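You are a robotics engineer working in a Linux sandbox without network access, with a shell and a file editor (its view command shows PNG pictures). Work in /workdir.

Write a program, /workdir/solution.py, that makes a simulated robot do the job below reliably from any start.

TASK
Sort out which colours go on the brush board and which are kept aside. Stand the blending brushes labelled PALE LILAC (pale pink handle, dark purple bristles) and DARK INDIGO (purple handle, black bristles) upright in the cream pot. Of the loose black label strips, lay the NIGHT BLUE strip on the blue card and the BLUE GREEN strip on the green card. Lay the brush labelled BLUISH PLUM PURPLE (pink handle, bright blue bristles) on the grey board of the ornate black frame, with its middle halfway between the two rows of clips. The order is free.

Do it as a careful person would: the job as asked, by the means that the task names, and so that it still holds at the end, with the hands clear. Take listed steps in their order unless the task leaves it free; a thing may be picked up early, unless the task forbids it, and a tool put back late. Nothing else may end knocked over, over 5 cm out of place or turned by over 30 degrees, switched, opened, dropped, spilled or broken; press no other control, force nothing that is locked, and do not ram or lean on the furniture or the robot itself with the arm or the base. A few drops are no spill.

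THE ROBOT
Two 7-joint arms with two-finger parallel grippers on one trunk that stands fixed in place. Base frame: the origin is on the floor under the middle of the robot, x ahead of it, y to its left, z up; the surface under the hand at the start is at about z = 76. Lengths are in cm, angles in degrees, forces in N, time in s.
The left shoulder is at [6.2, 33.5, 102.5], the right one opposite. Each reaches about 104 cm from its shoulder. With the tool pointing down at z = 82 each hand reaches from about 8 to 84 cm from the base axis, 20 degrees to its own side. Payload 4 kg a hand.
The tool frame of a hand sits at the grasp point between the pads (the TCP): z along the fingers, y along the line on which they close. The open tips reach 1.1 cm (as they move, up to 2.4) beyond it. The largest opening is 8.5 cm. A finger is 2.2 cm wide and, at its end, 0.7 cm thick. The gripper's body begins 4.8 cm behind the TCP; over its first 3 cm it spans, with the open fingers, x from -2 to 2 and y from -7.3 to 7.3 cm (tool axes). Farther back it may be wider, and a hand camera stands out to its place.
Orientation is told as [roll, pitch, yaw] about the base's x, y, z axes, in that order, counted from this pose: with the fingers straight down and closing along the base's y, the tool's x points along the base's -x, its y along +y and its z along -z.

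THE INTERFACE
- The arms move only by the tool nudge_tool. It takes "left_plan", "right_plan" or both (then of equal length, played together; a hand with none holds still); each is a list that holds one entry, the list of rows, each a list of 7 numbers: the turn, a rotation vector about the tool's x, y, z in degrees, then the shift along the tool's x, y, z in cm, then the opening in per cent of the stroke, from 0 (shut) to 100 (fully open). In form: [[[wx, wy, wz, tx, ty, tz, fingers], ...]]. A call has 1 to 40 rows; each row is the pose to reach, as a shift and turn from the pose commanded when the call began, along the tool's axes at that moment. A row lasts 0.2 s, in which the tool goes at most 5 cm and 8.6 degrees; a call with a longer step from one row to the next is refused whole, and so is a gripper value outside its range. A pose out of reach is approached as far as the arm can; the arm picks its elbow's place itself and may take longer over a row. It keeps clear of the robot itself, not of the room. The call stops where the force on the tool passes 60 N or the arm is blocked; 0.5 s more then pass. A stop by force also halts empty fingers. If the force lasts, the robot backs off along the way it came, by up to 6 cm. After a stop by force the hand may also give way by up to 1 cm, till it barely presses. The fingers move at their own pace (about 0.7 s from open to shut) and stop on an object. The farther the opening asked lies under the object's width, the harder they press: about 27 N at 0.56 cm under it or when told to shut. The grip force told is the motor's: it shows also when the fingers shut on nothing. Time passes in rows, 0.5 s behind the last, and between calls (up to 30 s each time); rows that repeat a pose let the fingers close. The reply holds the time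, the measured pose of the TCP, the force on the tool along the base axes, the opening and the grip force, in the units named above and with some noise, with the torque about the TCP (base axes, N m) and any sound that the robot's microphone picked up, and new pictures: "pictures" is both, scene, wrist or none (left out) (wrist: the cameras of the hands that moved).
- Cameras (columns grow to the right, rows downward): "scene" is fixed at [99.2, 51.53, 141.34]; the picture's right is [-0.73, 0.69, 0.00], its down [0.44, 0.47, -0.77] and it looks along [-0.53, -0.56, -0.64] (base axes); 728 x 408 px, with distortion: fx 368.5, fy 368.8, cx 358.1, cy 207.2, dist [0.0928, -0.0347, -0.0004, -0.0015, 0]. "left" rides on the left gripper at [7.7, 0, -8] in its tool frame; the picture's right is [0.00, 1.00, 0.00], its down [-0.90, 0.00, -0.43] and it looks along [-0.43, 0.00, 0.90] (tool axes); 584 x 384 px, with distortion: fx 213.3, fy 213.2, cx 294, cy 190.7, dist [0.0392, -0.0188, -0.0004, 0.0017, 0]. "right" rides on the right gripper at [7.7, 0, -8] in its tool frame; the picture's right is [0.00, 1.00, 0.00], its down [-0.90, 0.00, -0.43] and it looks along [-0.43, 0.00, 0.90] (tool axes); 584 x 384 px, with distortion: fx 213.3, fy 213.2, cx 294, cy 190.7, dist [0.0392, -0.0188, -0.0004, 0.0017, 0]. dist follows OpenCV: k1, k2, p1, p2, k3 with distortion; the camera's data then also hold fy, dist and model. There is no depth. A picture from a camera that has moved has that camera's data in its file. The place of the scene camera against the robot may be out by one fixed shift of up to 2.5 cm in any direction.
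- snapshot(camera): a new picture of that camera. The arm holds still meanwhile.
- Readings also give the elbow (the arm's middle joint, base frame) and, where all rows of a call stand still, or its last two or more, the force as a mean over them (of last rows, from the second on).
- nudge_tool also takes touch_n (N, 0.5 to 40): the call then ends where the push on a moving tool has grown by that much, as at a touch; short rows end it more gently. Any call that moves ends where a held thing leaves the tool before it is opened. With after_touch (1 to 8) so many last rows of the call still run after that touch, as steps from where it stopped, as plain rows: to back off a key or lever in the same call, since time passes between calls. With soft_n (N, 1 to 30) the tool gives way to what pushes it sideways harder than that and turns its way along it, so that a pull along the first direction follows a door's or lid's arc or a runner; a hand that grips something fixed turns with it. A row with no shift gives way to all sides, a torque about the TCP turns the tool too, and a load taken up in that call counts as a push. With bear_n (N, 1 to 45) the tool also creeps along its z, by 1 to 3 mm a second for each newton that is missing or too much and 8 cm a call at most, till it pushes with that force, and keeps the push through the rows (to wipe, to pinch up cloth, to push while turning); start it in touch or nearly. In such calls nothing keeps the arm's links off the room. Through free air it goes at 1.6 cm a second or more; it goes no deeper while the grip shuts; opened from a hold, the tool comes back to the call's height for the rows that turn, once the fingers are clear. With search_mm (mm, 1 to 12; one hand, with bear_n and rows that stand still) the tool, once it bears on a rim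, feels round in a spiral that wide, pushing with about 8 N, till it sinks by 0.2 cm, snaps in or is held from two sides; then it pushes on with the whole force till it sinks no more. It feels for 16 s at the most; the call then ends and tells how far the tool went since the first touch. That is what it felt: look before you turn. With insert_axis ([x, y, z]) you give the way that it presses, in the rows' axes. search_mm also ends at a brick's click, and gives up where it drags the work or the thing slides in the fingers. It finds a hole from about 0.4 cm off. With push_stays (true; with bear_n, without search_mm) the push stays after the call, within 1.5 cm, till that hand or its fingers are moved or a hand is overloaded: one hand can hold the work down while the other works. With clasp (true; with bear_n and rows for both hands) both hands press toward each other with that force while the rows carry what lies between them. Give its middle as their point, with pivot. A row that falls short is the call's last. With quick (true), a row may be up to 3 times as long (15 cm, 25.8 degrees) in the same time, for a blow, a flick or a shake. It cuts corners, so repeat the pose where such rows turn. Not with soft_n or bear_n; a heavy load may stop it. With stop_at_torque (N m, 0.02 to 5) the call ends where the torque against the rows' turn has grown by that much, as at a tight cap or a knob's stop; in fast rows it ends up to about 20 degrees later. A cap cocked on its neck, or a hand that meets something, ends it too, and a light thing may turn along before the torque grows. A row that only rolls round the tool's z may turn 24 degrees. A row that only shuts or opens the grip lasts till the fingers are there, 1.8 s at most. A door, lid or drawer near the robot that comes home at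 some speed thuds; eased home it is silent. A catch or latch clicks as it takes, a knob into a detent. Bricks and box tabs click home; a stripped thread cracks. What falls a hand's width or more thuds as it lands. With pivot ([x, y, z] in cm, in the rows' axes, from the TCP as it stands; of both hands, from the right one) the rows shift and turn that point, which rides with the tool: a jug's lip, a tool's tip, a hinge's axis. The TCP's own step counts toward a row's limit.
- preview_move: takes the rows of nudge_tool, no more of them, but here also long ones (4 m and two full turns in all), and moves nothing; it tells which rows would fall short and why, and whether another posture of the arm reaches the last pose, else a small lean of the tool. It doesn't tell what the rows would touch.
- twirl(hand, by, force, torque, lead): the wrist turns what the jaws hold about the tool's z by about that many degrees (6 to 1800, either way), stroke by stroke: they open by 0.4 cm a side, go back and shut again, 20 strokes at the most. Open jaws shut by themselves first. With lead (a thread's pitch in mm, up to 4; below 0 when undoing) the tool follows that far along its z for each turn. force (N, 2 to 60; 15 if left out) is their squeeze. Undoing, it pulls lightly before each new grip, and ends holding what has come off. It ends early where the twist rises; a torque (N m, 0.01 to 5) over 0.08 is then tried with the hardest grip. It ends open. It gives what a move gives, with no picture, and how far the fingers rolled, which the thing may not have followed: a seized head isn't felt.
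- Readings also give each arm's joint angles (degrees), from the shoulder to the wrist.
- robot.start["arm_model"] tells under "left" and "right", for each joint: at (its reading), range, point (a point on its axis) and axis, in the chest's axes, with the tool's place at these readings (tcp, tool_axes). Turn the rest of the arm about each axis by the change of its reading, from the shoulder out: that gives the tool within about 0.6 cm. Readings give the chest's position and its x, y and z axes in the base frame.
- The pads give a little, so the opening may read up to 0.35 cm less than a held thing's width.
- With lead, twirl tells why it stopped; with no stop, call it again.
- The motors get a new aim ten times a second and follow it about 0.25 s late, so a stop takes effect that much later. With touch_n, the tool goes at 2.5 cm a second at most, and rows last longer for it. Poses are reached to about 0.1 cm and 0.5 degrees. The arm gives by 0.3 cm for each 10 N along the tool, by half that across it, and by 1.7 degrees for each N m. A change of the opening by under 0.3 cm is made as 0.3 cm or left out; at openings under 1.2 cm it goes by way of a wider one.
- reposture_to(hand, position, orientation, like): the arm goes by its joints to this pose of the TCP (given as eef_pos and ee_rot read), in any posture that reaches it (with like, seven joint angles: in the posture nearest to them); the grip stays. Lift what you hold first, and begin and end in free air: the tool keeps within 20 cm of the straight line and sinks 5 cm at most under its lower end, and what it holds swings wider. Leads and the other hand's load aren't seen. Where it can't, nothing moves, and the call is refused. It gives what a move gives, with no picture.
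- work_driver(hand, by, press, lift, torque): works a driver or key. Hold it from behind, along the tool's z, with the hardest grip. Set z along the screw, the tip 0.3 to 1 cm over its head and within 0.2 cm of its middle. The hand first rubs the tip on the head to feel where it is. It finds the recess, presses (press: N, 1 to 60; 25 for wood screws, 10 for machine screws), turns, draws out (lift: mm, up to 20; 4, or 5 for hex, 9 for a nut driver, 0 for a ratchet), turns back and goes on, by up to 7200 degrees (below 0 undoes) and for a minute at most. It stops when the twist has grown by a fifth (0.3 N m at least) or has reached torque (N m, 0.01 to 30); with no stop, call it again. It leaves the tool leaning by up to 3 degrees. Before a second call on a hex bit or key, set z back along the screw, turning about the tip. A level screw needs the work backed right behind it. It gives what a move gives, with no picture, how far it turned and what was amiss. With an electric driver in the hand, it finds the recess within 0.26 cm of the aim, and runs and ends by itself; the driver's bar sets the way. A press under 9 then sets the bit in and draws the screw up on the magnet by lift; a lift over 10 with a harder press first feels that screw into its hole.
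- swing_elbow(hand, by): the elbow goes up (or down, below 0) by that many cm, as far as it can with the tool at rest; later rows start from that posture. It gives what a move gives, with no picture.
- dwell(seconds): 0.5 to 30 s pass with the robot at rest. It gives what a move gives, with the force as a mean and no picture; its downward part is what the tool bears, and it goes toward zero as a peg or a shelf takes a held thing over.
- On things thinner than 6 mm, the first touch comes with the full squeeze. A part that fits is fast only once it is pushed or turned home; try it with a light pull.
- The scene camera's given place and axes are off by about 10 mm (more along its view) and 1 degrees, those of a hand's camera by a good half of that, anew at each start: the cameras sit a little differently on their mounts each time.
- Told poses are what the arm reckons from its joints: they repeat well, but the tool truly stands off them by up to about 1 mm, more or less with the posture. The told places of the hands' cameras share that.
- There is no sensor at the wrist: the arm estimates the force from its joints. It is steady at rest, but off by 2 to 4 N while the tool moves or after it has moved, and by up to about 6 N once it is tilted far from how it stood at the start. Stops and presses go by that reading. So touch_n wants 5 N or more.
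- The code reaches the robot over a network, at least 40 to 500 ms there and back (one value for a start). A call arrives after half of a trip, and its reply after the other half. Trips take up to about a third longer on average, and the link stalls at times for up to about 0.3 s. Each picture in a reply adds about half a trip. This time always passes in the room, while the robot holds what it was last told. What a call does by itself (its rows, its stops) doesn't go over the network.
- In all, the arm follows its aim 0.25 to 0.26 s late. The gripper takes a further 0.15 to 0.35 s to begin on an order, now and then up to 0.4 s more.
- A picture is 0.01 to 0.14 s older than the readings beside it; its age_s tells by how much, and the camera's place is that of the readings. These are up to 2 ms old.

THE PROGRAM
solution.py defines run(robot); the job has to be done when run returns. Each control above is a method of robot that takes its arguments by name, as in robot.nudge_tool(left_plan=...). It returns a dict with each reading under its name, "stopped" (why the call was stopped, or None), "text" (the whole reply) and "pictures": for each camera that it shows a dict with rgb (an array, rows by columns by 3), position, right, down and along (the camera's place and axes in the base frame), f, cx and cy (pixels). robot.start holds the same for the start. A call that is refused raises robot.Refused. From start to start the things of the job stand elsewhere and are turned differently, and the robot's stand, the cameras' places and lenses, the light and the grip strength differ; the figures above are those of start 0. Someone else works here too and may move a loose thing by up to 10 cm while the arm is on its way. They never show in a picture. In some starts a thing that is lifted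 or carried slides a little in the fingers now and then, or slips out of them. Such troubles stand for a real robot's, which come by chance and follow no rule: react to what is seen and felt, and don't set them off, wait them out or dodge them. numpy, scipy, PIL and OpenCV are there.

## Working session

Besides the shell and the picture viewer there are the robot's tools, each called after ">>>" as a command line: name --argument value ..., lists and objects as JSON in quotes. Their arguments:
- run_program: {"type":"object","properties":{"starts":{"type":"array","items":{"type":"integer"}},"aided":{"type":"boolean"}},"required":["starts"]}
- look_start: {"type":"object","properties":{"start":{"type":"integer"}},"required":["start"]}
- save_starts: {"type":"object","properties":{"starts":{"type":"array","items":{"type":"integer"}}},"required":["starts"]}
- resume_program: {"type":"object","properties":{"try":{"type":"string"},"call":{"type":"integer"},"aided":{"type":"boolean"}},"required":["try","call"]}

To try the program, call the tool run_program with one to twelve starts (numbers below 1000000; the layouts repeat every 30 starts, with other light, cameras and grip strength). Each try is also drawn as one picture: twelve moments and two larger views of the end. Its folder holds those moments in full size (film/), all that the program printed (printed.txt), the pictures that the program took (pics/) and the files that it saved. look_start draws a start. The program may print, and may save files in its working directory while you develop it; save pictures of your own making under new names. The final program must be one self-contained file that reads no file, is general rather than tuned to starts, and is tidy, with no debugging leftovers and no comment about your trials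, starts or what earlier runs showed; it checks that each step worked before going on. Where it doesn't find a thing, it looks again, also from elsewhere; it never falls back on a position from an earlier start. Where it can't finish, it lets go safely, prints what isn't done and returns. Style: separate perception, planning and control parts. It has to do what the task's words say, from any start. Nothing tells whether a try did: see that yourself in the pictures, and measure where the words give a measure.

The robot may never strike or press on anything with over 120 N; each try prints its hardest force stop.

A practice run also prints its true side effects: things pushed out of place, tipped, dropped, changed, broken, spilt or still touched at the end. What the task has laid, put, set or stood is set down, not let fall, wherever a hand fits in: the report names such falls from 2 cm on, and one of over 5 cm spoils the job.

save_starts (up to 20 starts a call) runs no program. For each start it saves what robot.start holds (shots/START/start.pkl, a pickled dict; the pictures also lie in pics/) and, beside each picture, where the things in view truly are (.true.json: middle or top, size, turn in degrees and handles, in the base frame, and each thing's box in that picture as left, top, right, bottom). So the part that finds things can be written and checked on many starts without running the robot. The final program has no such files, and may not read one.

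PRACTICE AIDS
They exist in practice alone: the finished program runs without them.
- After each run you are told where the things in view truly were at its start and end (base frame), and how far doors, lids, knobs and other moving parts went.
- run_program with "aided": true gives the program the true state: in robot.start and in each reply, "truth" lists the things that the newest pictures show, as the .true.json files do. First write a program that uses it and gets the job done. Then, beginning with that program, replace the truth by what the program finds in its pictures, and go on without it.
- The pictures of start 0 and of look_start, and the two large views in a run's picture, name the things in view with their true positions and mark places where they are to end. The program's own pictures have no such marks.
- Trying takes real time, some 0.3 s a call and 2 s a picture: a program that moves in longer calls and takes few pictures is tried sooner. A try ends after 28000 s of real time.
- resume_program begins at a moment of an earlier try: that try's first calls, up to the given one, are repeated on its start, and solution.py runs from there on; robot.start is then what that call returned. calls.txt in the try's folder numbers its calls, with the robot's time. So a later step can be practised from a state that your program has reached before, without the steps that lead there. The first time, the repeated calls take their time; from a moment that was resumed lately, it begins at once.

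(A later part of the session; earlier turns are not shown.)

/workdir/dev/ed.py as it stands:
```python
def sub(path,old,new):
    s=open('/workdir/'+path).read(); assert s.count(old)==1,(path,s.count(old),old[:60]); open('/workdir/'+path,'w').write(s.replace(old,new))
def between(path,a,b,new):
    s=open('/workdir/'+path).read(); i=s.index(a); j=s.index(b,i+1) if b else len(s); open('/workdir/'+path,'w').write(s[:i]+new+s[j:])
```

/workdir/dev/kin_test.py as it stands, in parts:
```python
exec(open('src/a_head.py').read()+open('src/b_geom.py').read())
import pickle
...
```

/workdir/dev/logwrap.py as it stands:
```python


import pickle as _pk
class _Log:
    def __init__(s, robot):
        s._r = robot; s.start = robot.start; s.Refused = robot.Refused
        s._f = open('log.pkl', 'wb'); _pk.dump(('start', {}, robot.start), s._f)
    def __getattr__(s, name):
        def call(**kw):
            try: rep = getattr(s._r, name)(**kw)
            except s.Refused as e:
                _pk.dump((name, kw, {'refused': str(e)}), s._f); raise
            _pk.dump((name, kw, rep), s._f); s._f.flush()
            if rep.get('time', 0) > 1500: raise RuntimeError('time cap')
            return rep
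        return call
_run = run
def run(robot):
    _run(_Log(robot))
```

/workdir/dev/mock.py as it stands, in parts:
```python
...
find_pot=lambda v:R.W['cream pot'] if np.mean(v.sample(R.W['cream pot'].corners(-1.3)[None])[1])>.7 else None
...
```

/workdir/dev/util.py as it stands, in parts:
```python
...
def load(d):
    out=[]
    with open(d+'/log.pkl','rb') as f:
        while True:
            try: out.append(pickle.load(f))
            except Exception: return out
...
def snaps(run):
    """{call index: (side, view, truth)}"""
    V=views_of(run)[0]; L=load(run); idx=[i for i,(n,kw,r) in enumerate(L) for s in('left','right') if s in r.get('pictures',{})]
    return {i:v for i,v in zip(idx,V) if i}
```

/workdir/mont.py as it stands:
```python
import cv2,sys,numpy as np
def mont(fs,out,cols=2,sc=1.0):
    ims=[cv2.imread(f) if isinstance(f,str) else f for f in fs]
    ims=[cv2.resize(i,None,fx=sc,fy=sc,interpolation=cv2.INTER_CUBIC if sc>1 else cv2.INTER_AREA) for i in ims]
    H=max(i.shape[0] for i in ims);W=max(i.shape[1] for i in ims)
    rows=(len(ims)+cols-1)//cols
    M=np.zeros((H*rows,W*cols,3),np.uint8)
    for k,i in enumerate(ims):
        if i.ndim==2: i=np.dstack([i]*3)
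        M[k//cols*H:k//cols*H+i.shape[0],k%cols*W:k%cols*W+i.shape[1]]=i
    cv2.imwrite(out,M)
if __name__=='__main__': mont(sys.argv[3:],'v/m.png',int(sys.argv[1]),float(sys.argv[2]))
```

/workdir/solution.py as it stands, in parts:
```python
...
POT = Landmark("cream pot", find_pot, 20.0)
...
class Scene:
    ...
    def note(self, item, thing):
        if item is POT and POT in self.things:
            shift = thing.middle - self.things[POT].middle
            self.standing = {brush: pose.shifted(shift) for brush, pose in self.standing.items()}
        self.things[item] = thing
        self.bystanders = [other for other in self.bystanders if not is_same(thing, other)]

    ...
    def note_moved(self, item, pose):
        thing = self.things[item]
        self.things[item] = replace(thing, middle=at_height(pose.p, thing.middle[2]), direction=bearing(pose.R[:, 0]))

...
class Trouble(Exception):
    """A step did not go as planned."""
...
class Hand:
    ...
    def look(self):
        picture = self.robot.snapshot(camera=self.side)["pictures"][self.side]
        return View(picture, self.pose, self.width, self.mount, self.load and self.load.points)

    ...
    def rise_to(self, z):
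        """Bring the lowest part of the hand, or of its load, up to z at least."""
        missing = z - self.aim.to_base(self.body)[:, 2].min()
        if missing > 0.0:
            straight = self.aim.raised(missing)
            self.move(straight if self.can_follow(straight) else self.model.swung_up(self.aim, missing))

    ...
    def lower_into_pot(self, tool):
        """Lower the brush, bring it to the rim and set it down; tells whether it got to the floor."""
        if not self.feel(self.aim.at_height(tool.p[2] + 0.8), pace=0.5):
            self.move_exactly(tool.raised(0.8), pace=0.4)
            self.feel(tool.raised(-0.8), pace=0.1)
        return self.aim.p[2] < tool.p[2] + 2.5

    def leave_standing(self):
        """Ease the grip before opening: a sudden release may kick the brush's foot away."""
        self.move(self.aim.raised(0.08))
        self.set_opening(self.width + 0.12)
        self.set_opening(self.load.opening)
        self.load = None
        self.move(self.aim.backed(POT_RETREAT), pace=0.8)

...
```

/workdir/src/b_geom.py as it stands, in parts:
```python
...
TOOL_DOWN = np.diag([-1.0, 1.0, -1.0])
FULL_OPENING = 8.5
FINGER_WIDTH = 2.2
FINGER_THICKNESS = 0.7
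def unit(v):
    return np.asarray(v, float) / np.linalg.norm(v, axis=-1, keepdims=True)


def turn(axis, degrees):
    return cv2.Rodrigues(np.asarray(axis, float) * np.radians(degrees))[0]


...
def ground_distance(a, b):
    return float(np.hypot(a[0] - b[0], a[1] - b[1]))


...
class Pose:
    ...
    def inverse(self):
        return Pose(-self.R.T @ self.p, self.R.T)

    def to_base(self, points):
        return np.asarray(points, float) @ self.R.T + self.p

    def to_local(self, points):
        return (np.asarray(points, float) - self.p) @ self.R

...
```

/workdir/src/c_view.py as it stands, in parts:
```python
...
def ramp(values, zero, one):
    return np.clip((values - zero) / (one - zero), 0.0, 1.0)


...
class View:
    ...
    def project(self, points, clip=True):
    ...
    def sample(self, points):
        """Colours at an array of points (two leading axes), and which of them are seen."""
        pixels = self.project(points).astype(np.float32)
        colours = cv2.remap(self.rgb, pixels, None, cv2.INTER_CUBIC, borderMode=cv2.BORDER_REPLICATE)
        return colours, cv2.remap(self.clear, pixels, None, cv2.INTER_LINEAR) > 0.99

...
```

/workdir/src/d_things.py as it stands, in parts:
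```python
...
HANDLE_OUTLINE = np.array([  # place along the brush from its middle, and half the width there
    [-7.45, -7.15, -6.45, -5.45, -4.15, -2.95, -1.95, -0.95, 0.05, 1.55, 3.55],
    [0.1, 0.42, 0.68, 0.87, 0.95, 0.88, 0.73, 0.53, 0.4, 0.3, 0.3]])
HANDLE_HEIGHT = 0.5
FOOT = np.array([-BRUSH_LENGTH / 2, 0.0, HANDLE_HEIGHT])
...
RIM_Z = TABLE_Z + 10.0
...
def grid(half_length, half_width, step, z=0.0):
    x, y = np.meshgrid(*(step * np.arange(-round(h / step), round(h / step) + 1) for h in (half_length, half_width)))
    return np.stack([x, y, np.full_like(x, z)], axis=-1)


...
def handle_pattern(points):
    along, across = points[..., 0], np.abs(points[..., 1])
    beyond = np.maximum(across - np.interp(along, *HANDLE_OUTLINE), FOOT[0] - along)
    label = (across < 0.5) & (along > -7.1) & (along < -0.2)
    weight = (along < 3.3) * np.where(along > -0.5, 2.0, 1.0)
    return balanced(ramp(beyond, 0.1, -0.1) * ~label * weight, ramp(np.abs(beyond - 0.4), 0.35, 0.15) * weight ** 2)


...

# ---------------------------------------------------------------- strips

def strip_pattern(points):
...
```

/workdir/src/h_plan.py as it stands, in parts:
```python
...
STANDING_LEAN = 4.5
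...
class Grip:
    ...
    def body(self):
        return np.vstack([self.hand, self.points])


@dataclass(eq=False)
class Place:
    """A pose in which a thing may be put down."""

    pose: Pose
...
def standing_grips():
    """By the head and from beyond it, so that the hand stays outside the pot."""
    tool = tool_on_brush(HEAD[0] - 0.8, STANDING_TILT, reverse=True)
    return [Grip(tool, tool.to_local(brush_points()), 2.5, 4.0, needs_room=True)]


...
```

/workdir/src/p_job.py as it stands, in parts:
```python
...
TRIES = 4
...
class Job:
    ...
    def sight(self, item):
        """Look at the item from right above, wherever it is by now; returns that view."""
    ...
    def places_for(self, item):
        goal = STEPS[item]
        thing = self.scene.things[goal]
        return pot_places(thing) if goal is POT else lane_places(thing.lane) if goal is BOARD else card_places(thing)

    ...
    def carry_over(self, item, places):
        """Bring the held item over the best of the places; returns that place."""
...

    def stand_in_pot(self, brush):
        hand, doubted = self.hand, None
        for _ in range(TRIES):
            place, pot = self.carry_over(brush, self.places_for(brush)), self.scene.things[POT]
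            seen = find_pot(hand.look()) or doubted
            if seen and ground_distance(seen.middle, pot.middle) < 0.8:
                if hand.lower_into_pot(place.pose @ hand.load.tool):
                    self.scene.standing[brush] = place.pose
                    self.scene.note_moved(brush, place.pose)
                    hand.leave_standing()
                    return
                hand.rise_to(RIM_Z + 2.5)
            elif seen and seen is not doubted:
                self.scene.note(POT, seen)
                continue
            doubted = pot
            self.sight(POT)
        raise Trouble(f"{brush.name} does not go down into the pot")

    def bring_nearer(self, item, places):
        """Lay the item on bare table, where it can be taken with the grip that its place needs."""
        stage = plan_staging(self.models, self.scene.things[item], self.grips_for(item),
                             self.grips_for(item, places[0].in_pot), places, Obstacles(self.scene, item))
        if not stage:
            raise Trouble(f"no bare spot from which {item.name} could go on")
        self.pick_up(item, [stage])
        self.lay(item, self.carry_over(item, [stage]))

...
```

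View /workdir/v/m.png

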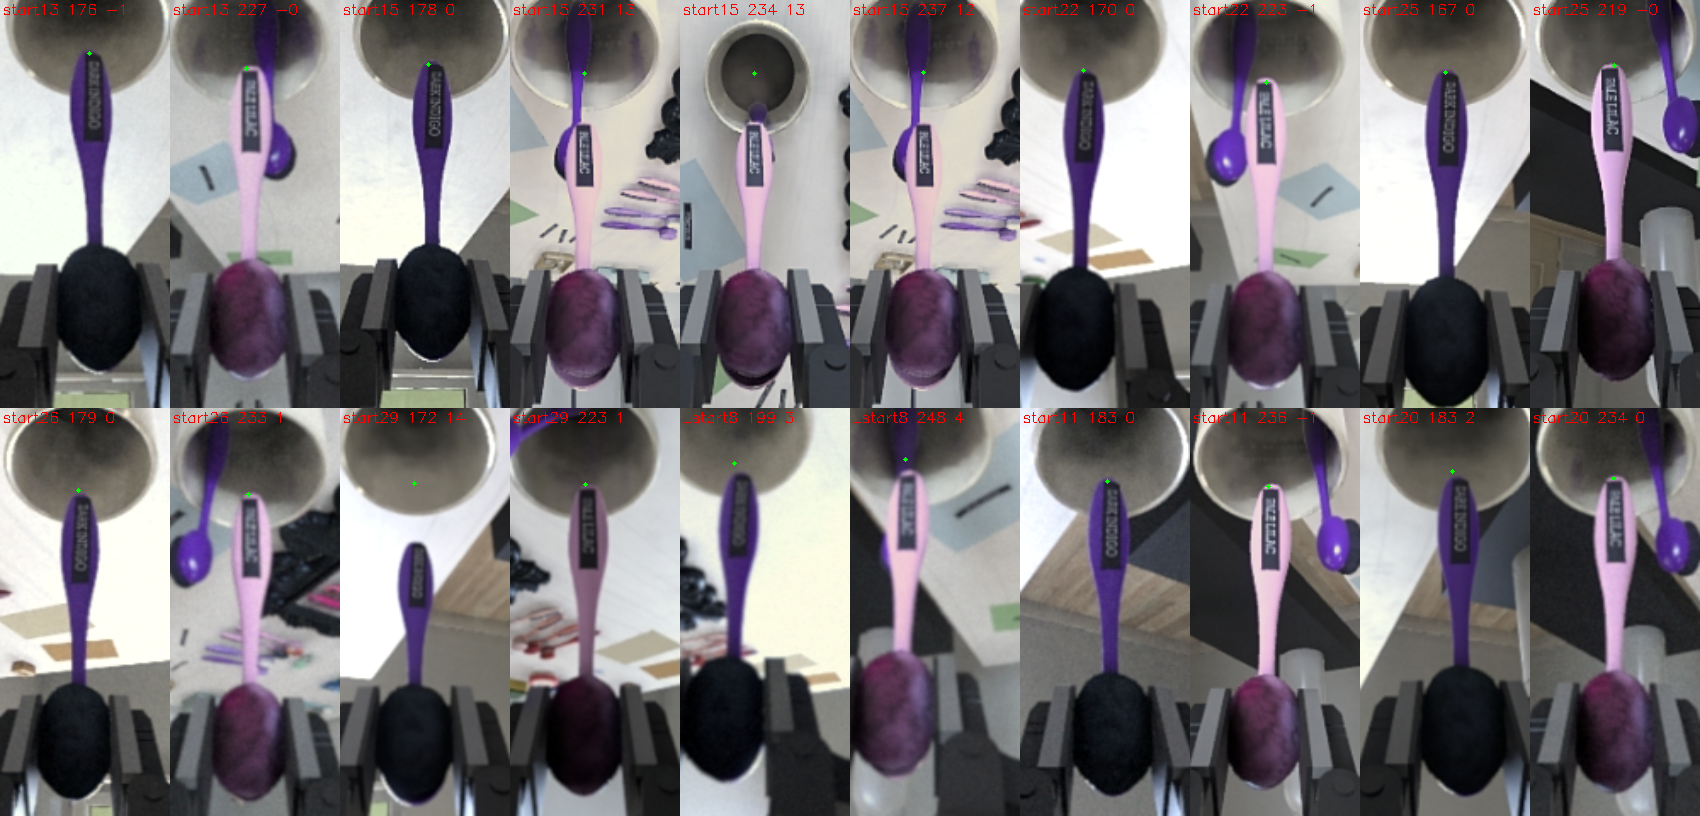

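```bash
cd /workdir && cat > dev/ev_held.py <<'EOF'
exec(open('/workdir/dev/util.py').read())
S=np.arange(-35,36)
def swung(view,held,s): return Pose(view.tool.p, view.tool.R @ turn([0, 1, 0], s)) @ held
def m_edge(view, held):
    along = np.r_[FOOT[0]:-7.0:0.03, -7.0:1.0:0.15]
    edge = np.c_[along, np.interp(along, *HANDLE_OUTLINE), np.full_like(along, HANDLE_HEIGHT)]
    edge = np.vstack([edge[::-1] * [1, -1, 1], edge])
    def rate(s, side):
        px = view.project(swung(view,held,s).to_base(edge))+[side,0]
        n = unit(np.gradient(px, axis=0))[:, ::-1] * [1, -1]
        c = cv2.remap(view.rgb, np.float32([px + 1.5 * n, px - 1.5 * n]), None, cv2.INTER_LINEAR)
        return np.minimum(np.linalg.norm(c[0] - c[1], axis=1), 0.25).mean()
    return np.array([max(rate(s,d) for d in (-2,-1,0,1,2)) for s in S])
def m_like(view, held):
    points = grid(8.4, 1.8, 0.1, HANDLE_HEIGHT); weights = handle_pattern(points)
    def rate(s):
        pose = swung(view,held,s)
        colours,_ = view.sample(pose.to_base(points))
        neck = np.median(view.sample(pose.to_base(grid(1.0, 0.2, 0.1, HANDLE_HEIGHT)))[0], axis=(0, 1))
        return np.sum(weights * ramp(np.linalg.norm(colours - neck, axis=2) / np.linalg.norm(neck), 0.5, 0.2))
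    return np.array([rate(s) for s in S])
def m_like2(view, held):
    points = grid(8.4, 1.8, 0.1, HANDLE_HEIGHT); weights = handle_pattern(points)
    def rate(s):
        pose = swung(view,held,s)
        colours,_ = view.sample(pose.to_base(points))
        neck = np.median(view.sample(pose.to_base(grid(1.0, 0.2, 0.1, HANDLE_HEIGHT)))[0], axis=(0, 1))
        return np.sum(weights * ramp(np.linalg.norm(colours - neck, axis=2), 0.3, 0.15))
    return np.array([rate(s) for s in S])
g=standing_grips()[0]
for run in sys.argv[1:]:
    for i,(s,v,T) in snaps(run).items():
        if not 2.2<v.opening<2.8: continue
        B=[t for t in T if t['name']=='blending brush' and np.linalg.norm(v.tool.to_local(t['centre']))<8]
        if not B: continue
        nom=v.tool@g.tool.inverse(); true=B[0]['tilt']-np.degrees(np.arccos(nom.R[2,2]))
        out=[]
        for m in (m_edge,m_like,m_like2):
            R=m(v,g.tool.inverse()); k=R.argmax(); out.append('%4d %.2f/%.2f'%(-S[k],R[k],R[np.abs(S-S[k])>5].max()))
        print(run,i,'true %5.1f'%true,*out)
EOF
OMP_NUM_THREADS=1 python3 dev/ev_held.py runs/023_* runs/018_start8 runs/018_start11 runs/018_start20
```

```text
runs/023_start13 176 true  -0.6   -1 0.25/0.22   -1 0.80/0.69   -1 0.79/0.67
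runs/023_start13 227 true  -0.4    0 0.22/0.19   20 0.13/0.09   -2 0.45/0.36
runs/023_start15 178 true   0.4   -1 0.25/0.22   -1 0.63/0.58   -1 0.62/0.58
runs/023_start15 231 true  13.4   12 0.18/0.18   29 0.14/0.13   30 0.25/0.16
runs/023_start15 234 true  13.0   12 0.25/0.22  -28 0.18/0.17   11 0.73/0.64
runs/023_start15 237 true  12.5   12 0.18/0.18   11 0.15/0.13   30 0.24/0.16
runs/023_start22 170 true   0.5    0 0.25/0.22    2 0.69/0.59    2 0.69/0.59
runs/023_start22 223 true  -0.5   -1 0.23/0.22   -2 0.19/0.11   -1 0.81/0.70
runs/023_start25 167 true   0.5   -1 0.25/0.22   -1 0.80/0.71   -1 0.78/0.69
runs/023_start25 219 true  -0.4   -1 0.24/0.23   -1 0.67/0.63   -1 0.35/0.34
runs/023_start26 179 true   0.4    1 0.25/0.23    3 0.74/0.65    1 0.72/0.65
runs/023_start26 233 true   0.7   -1 0.24/0.22   -1 0.25/0.21   -1 0.44/0.37
runs/023_start29 172 true  14.3   14 0.25/0.22   15 0.75/0.63   15 0.72/0.61
runs/023_start29 223 true   0.7    1 0.23/0.21    5 0.63/0.61   -1 0.62/0.59
runs/018_start8 199 true   3.4    2 0.25/0.22    6 0.60/0.52    6 0.58/0.51
runs/018_start8 248 true   3.7    2 0.23/0.23    2 0.67/0.61    3 0.71/0.58
runs/018_start11 183 true   0.4   -1 0.25/0.22   -1 0.77/0.67   -1 0.77/0.67
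runs/018_start11 236 true  -0.5    2 0.25/0.23   -1 0.79/0.76   -1 0.76/0.66
runs/018_start20 183 true   1.6    1 0.23/0.20   -1 0.44/0.42   -3 0.44/0.41
runs/018_start20 234 true   0.4   -1 0.24/0.23   -1 0.75/0.68    0 0.70/0.62
```

```bash
cd /workdir && cat > dev/ev_held.py <<'EOF'
exec(open('/workdir/dev/util.py').read())
S=np.arange(-35,36)
def swung(view,held,s): return Pose(view.tool.p, view.tool.R @ turn([0, 1, 0], s)) @ held
def make(cap,end,gap,mode):
    along = np.r_[FOOT[0]:-7.0:0.03, -7.0:end:0.15]
    edge = np.c_[along, np.interp(along, *HANDLE_OUTLINE), np.full_like(along, HANDLE_HEIGHT)]
    edge = np.vstack([edge[::-1] * [1, -1, 1], edge])
    def m(view, held):
        def rate(s, side):
            px = view.project(swung(view,held,s).to_base(edge))+[side,0]
            n = unit(np.gradient(px, axis=0))[:, ::-1] * [1, -1]
            c = cv2.remap(view.rgb, np.float32([px + gap * n, px - gap * n]), None, cv2.INTER_LINEAR)
            if mode=='sqrt': c=np.sqrt(c)
            return np.minimum(np.linalg.norm(c[0] - c[1], axis=1), cap).mean()/cap
        return np.array([max(rate(s,d) for d in (-2,-1,0,1,2)) for s in S])
    return m
M=[make(.25,-2,1.5,''),make(.5,-2,1.5,''),make(.25,-2,1.0,''),make(.25,-2,1.2,'sqrt'),make(.15,-2,1.2,'sqrt'),make(.25,-4,1.2,'sqrt')]
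g=standing_grips()[0]
for run in sys.argv[1:]:
    for i,(s,v,T) in snaps(run).items():
        if not 2.2<v.opening<2.8: continue
        B=[t for t in T if t['name']=='blending brush' and np.linalg.norm(v.tool.to_local(t['centre']))<8]
        if not B: continue
        nom=v.tool@g.tool.inverse(); true=B[0]['tilt']-np.degrees(np.arccos(nom.R[2,2]))
        out=[]
        for m in M:
            R=m(v,g.tool.inverse()); k=R.argmax(); out.append('%4d %.2f/%.2f'%(-S[k],R[k],R[np.abs(S-S[k])>5].max()))
        print(run[5:],i,'%5.1f'%true,*out)
EOF
OMP_NUM_THREADS=1 python3 dev/ev_held.py runs/023_* runs/018_start8 runs/018_start11 runs/018_start20
```

```text
023_start13 176  -0.6   -1 0.97/0.82   -1 0.77/0.65   -1 0.88/0.72    0 0.88/0.73   -1 0.98/0.83    0 0.83/0.70
023_start13 227  -0.4    0 0.92/0.82    0 0.79/0.65    0 0.87/0.73    0 0.77/0.63    0 0.86/0.74   -1 0.82/0.70
023_start15 178   0.4   -1 0.99/0.83   -1 0.85/0.67   -1 0.96/0.74   -1 0.94/0.76   -1 1.00/0.84   -1 0.92/0.76
023_start15 231  13.4   12 0.80/0.74   12 0.71/0.57   12 0.75/0.67   12 0.70/0.57   12 0.75/0.68   12 0.78/0.68
023_start15 234  13.0   12 0.98/0.86   12 0.89/0.68   12 0.97/0.75   12 0.89/0.63   12 0.97/0.77   12 0.93/0.69
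023_start15 237  12.5   12 0.80/0.73   12 0.72/0.58   12 0.77/0.66   12 0.72/0.57   12 0.76/0.67   12 0.80/0.71
023_start22 170   0.5    0 1.00/0.82    0 0.93/0.67    0 0.97/0.75    0 0.97/0.77    0 1.00/0.86    0 0.96/0.73
023_start22 223  -0.5   -2 0.94/0.85   -2 0.76/0.70   -1 0.87/0.77   -2 0.72/0.67   -2 0.86/0.77   -2 0.78/0.75
023_start25 167   0.5   -1 0.99/0.85    0 0.88/0.68   -1 0.95/0.76    0 0.92/0.74   -1 0.99/0.86    0 0.89/0.79
023_start25 219  -0.4   -1 0.98/0.88   -1 0.84/0.77   -1 0.92/0.82   -1 0.83/0.77   -1 0.94/0.84   -1 0.86/0.78
023_start26 179   0.4    1 1.00/0.87    1 0.93/0.69    1 0.98/0.78    1 0.98/0.78    1 1.00/0.88    1 0.97/0.72
023_start26 233   0.7   -1 0.93/0.89   -1 0.78/0.67   -1 0.88/0.81   -1 0.77/0.70   -1 0.88/0.86   -1 0.79/0.78
023_start29 172  14.3   14 1.00/0.86   14 1.00/0.64   14 1.00/0.74   14 1.00/0.73   14 1.00/0.88   14 1.00/0.68
023_start29 223   0.7    1 0.91/0.81    1 0.85/0.68    1 0.89/0.75    1 0.87/0.74    1 0.91/0.84    1 0.82/0.74
018_start8 199   3.4    2 1.00/0.82    2 0.92/0.65    2 0.99/0.72    2 0.97/0.71    2 1.00/0.86    2 0.96/0.68
018_start8 248   3.7    2 0.91/0.87   17 0.69/0.68    2 0.82/0.77   17 0.72/0.65   17 0.83/0.80   17 0.74/0.71
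018_start11 183   0.4   -1 0.99/0.82   -1 0.76/0.59   -1 0.90/0.72    0 0.88/0.69   -1 0.98/0.83   -1 0.88/0.74
018_start11 236  -0.5    2 0.98/0.90    0 0.89/0.81    0 0.95/0.83    0 0.88/0.78    0 0.94/0.86    0 0.83/0.78
018_start20 183   1.6    1 0.96/0.74    1 0.72/0.46    1 0.87/0.61    1 0.86/0.61    1 0.98/0.76    1 0.89/0.60
018_start20 234   0.4   -1 0.95/0.91   -1 0.88/0.80   -1 0.93/0.85   -1 0.88/0.79   -1 0.94/0.87   -1 0.84/0.80
```

```bash
cd /workdir && python3 - <<'EOF'
exec(open('dev/ed.py').read())
if 'def measure_swing' not in open('src/d_things.py').read():
    sub('src/d_things.py','''# ---------------------------------------------------------------- strips
''','''def measure_swing(view, held):
    """How far a brush has swung between the pads, away from the pose `held` in the tool's frame."""
    along = np.r_[FOOT[0]:-7.0:0.03, -7.0:-2.0:0.15]
    edge = np.c_[along, np.interp(along, *HANDLE_OUTLINE), np.full_like(along, HANDLE_HEIGHT)]
    outline = held.to_base(np.vstack([edge[::-1] * [1, -1, 1], edge]))

    def rate(swing):
        pixels = view.project(view.tool.to_base(outline @ turn(PAD_AXIS, swing).T))
        across = unit(np.gradient(pixels, axis=0))[:, ::-1] * [1, -1]
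        pixels = pixels + np.arange(-2, 3)[:, None, None] * [1, 0]
        sides = [cv2.remap(view.rgb, np.float32(pixels + side * across), None, cv2.INTER_LINEAR) for side in (1, -1)]
        return ramp(np.linalg.norm(sides[0] - sides[1], axis=2), 0.0, 0.25).mean(axis=1).max() - 0.001 * abs(swing)

    return max(range(-35, 36), key=rate)


# ---------------------------------------------------------------- strips
''')
    sub('src/b_geom.py','''FULL_OPENING = 8.5
''','''PAD_AXIS = np.array([0.0, 1.0, 0.0])
FULL_OPENING = 8.5
''')
    sub('src/h_plan.py','''        return np.vstack([self.hand, self.points])
''','''        return np.vstack([self.hand, self.points])

    def swung(self, degrees):
        """The grip after the thing has swung between the pads."""
        swing = Pose(np.zeros(3), turn(PAD_AXIS, degrees))
        return replace(self, tool=self.tool @ swing.inverse(), points=swing.to_base(self.points))
''')
    between('src/p_job.py','    def stand_in_pot','    def bring_nearer','''    def hold_over_pot(self, brush):
        """Bring the brush upright over the pot, however it has swung in the grip; returns its place and a view."""
        hand = self.hand
        for _ in range(TRIES):
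            place, view = self.carry_over(brush, self.places_for(brush)), hand.look()
            swing = measure_swing(view, hand.load.tool.inverse())
            if abs(swing) < STANDING_LEAN - 1.0:
                return place, view
            hand.load = hand.load.swung(swing)
        raise Trouble(f"{brush.name} does not keep still in the grip")

    def stand_in_pot(self, brush):
        hand, doubted = self.hand, None
        for _ in range(TRIES):
            place, view = self.hold_over_pot(brush)
            pot, seen = self.scene.things[POT], find_pot(view) or doubted
            if seen and ground_distance(seen.middle, pot.middle) < 0.8:
                if hand.lower_into_pot(place.pose @ hand.load.tool):
                    self.scene.standing[brush] = place.pose
                    self.scene.note_moved(brush, place.pose)
                    hand.leave_standing()
                    return
                hand.rise_to(RIM_Z + 2.5)
            elif seen and seen is not doubted:
                self.scene.note(POT, seen)
                continue
            doubted = pot
            self.sight(POT)
        raise Trouble(f"{brush.name} does not go down into the pot")

''')
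EOF
cat > dev/ev_held.py <<'EOF'
exec(open('/workdir/dev/util.py').read())
g=standing_grips()[0]
for run in sys.argv[1:]:
    out=[]
    for i,(s,v,T) in snaps(run).items():
        if not 2.2<v.opening<2.8: continue
        B=[t for t in T if t['name']=='blending brush' and np.linalg.norm(v.tool.to_local(t['centre']))<8]
        if not B: continue
        nom=v.tool@g.tool.inverse(); true=B[0]['tilt']-np.degrees(np.arccos(nom.R[2,2]))
        s=measure_swing(v,g.tool.inverse())
        out.append('%d: true %.0f found %d again %d'%(i,-true,s,measure_swing(v,g.swung(s).tool.inverse())))
    print(run[5:],'; '.join(out))
EOF
OMP_NUM_THREADS=1 python3 dev/ev_held.py runs/023_* runs/018_start8 runs/018_start11 runs/018_start20; cat src/*.py dev/logwrap.py > solution.py; python3 -c "import solution"; OMP_NUM_THREADS=1 python3 dev/mock.py 3 2>&1 | tail -8
```

```text
023_start13 176: true 1 found 1 again 0; 227: true 0 found 0 again 0
023_start15 178: true -0 found 1 again 0; 231: true -13 found -12 again 0; 234: true -13 found -12 again 0; 237: true -12 found -12 again 0
023_start22 170: true -0 found 0 again 0; 223: true 1 found 1 again 0
023_start25 167: true -0 found 1 again 0; 219: true 0 found 1 again 0
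023_start26 179: true -0 found -1 again 0; 233: true -1 found 1 again 0
023_start29 172: true -14 found -14 again 0; 223: true -1 found -1 again 0
018_start8 199: true -3 found -2 again 0; 248: true -4 found -2 again 0
018_start11 183: true -0 found 1 again 0; 236: true 1 found 0 again 0
018_start20 183: true -2 found -1 again 0; 234: true -0 found 1 again 0
/workdir/src/b_geom.py:16: RuntimeWarning: invalid value encountered in divide
  return np.asarray(v, float) / np.linalg.norm(v, axis=-1, keepdims=True)
3 t=490 snaps=55 cpu=43 l:BLUI>78,24/t11 r:NIGH>35,-5/t0/spin5 r:BLUE>29,-30/t9/spin7 r:DARK>42,-22/t0 r:DARK>31,19/t11/az90 l:PALE>42,14/t0 l:PALE>31,26/t61/az70 
```

```bash
cd /workdir && python3 - <<'EOF'
exec(open('dev/ed.py').read())
if 'swing).T), clip=False)' not in open('src/d_things.py').read():
    sub('src/d_things.py','view.project(view.tool.to_base(outline @ turn(PAD_AXIS, swing).T))','view.project(view.tool.to_base(outline @ turn(PAD_AXIS, swing).T), clip=False)')
EOF
cat src/*.py dev/logwrap.py > solution.py; OMP_NUM_THREADS=1 python3 dev/mock.py 3 2>&1 | tail -3; df -h /workdir | tail -1
```

```text
3 t=490 snaps=55 cpu=43 l:BLUI>78,24/t11 r:NIGH>35,-5/t0/spin5 r:BLUE>29,-30/t9/spin7 r:DARK>42,-22/t0 r:DARK>31,19/t11/az90 l:PALE>42,14/t0 l:PALE>31,26/t61/az70 
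/dev/vda        252G  3.4G   78G   5% /
```

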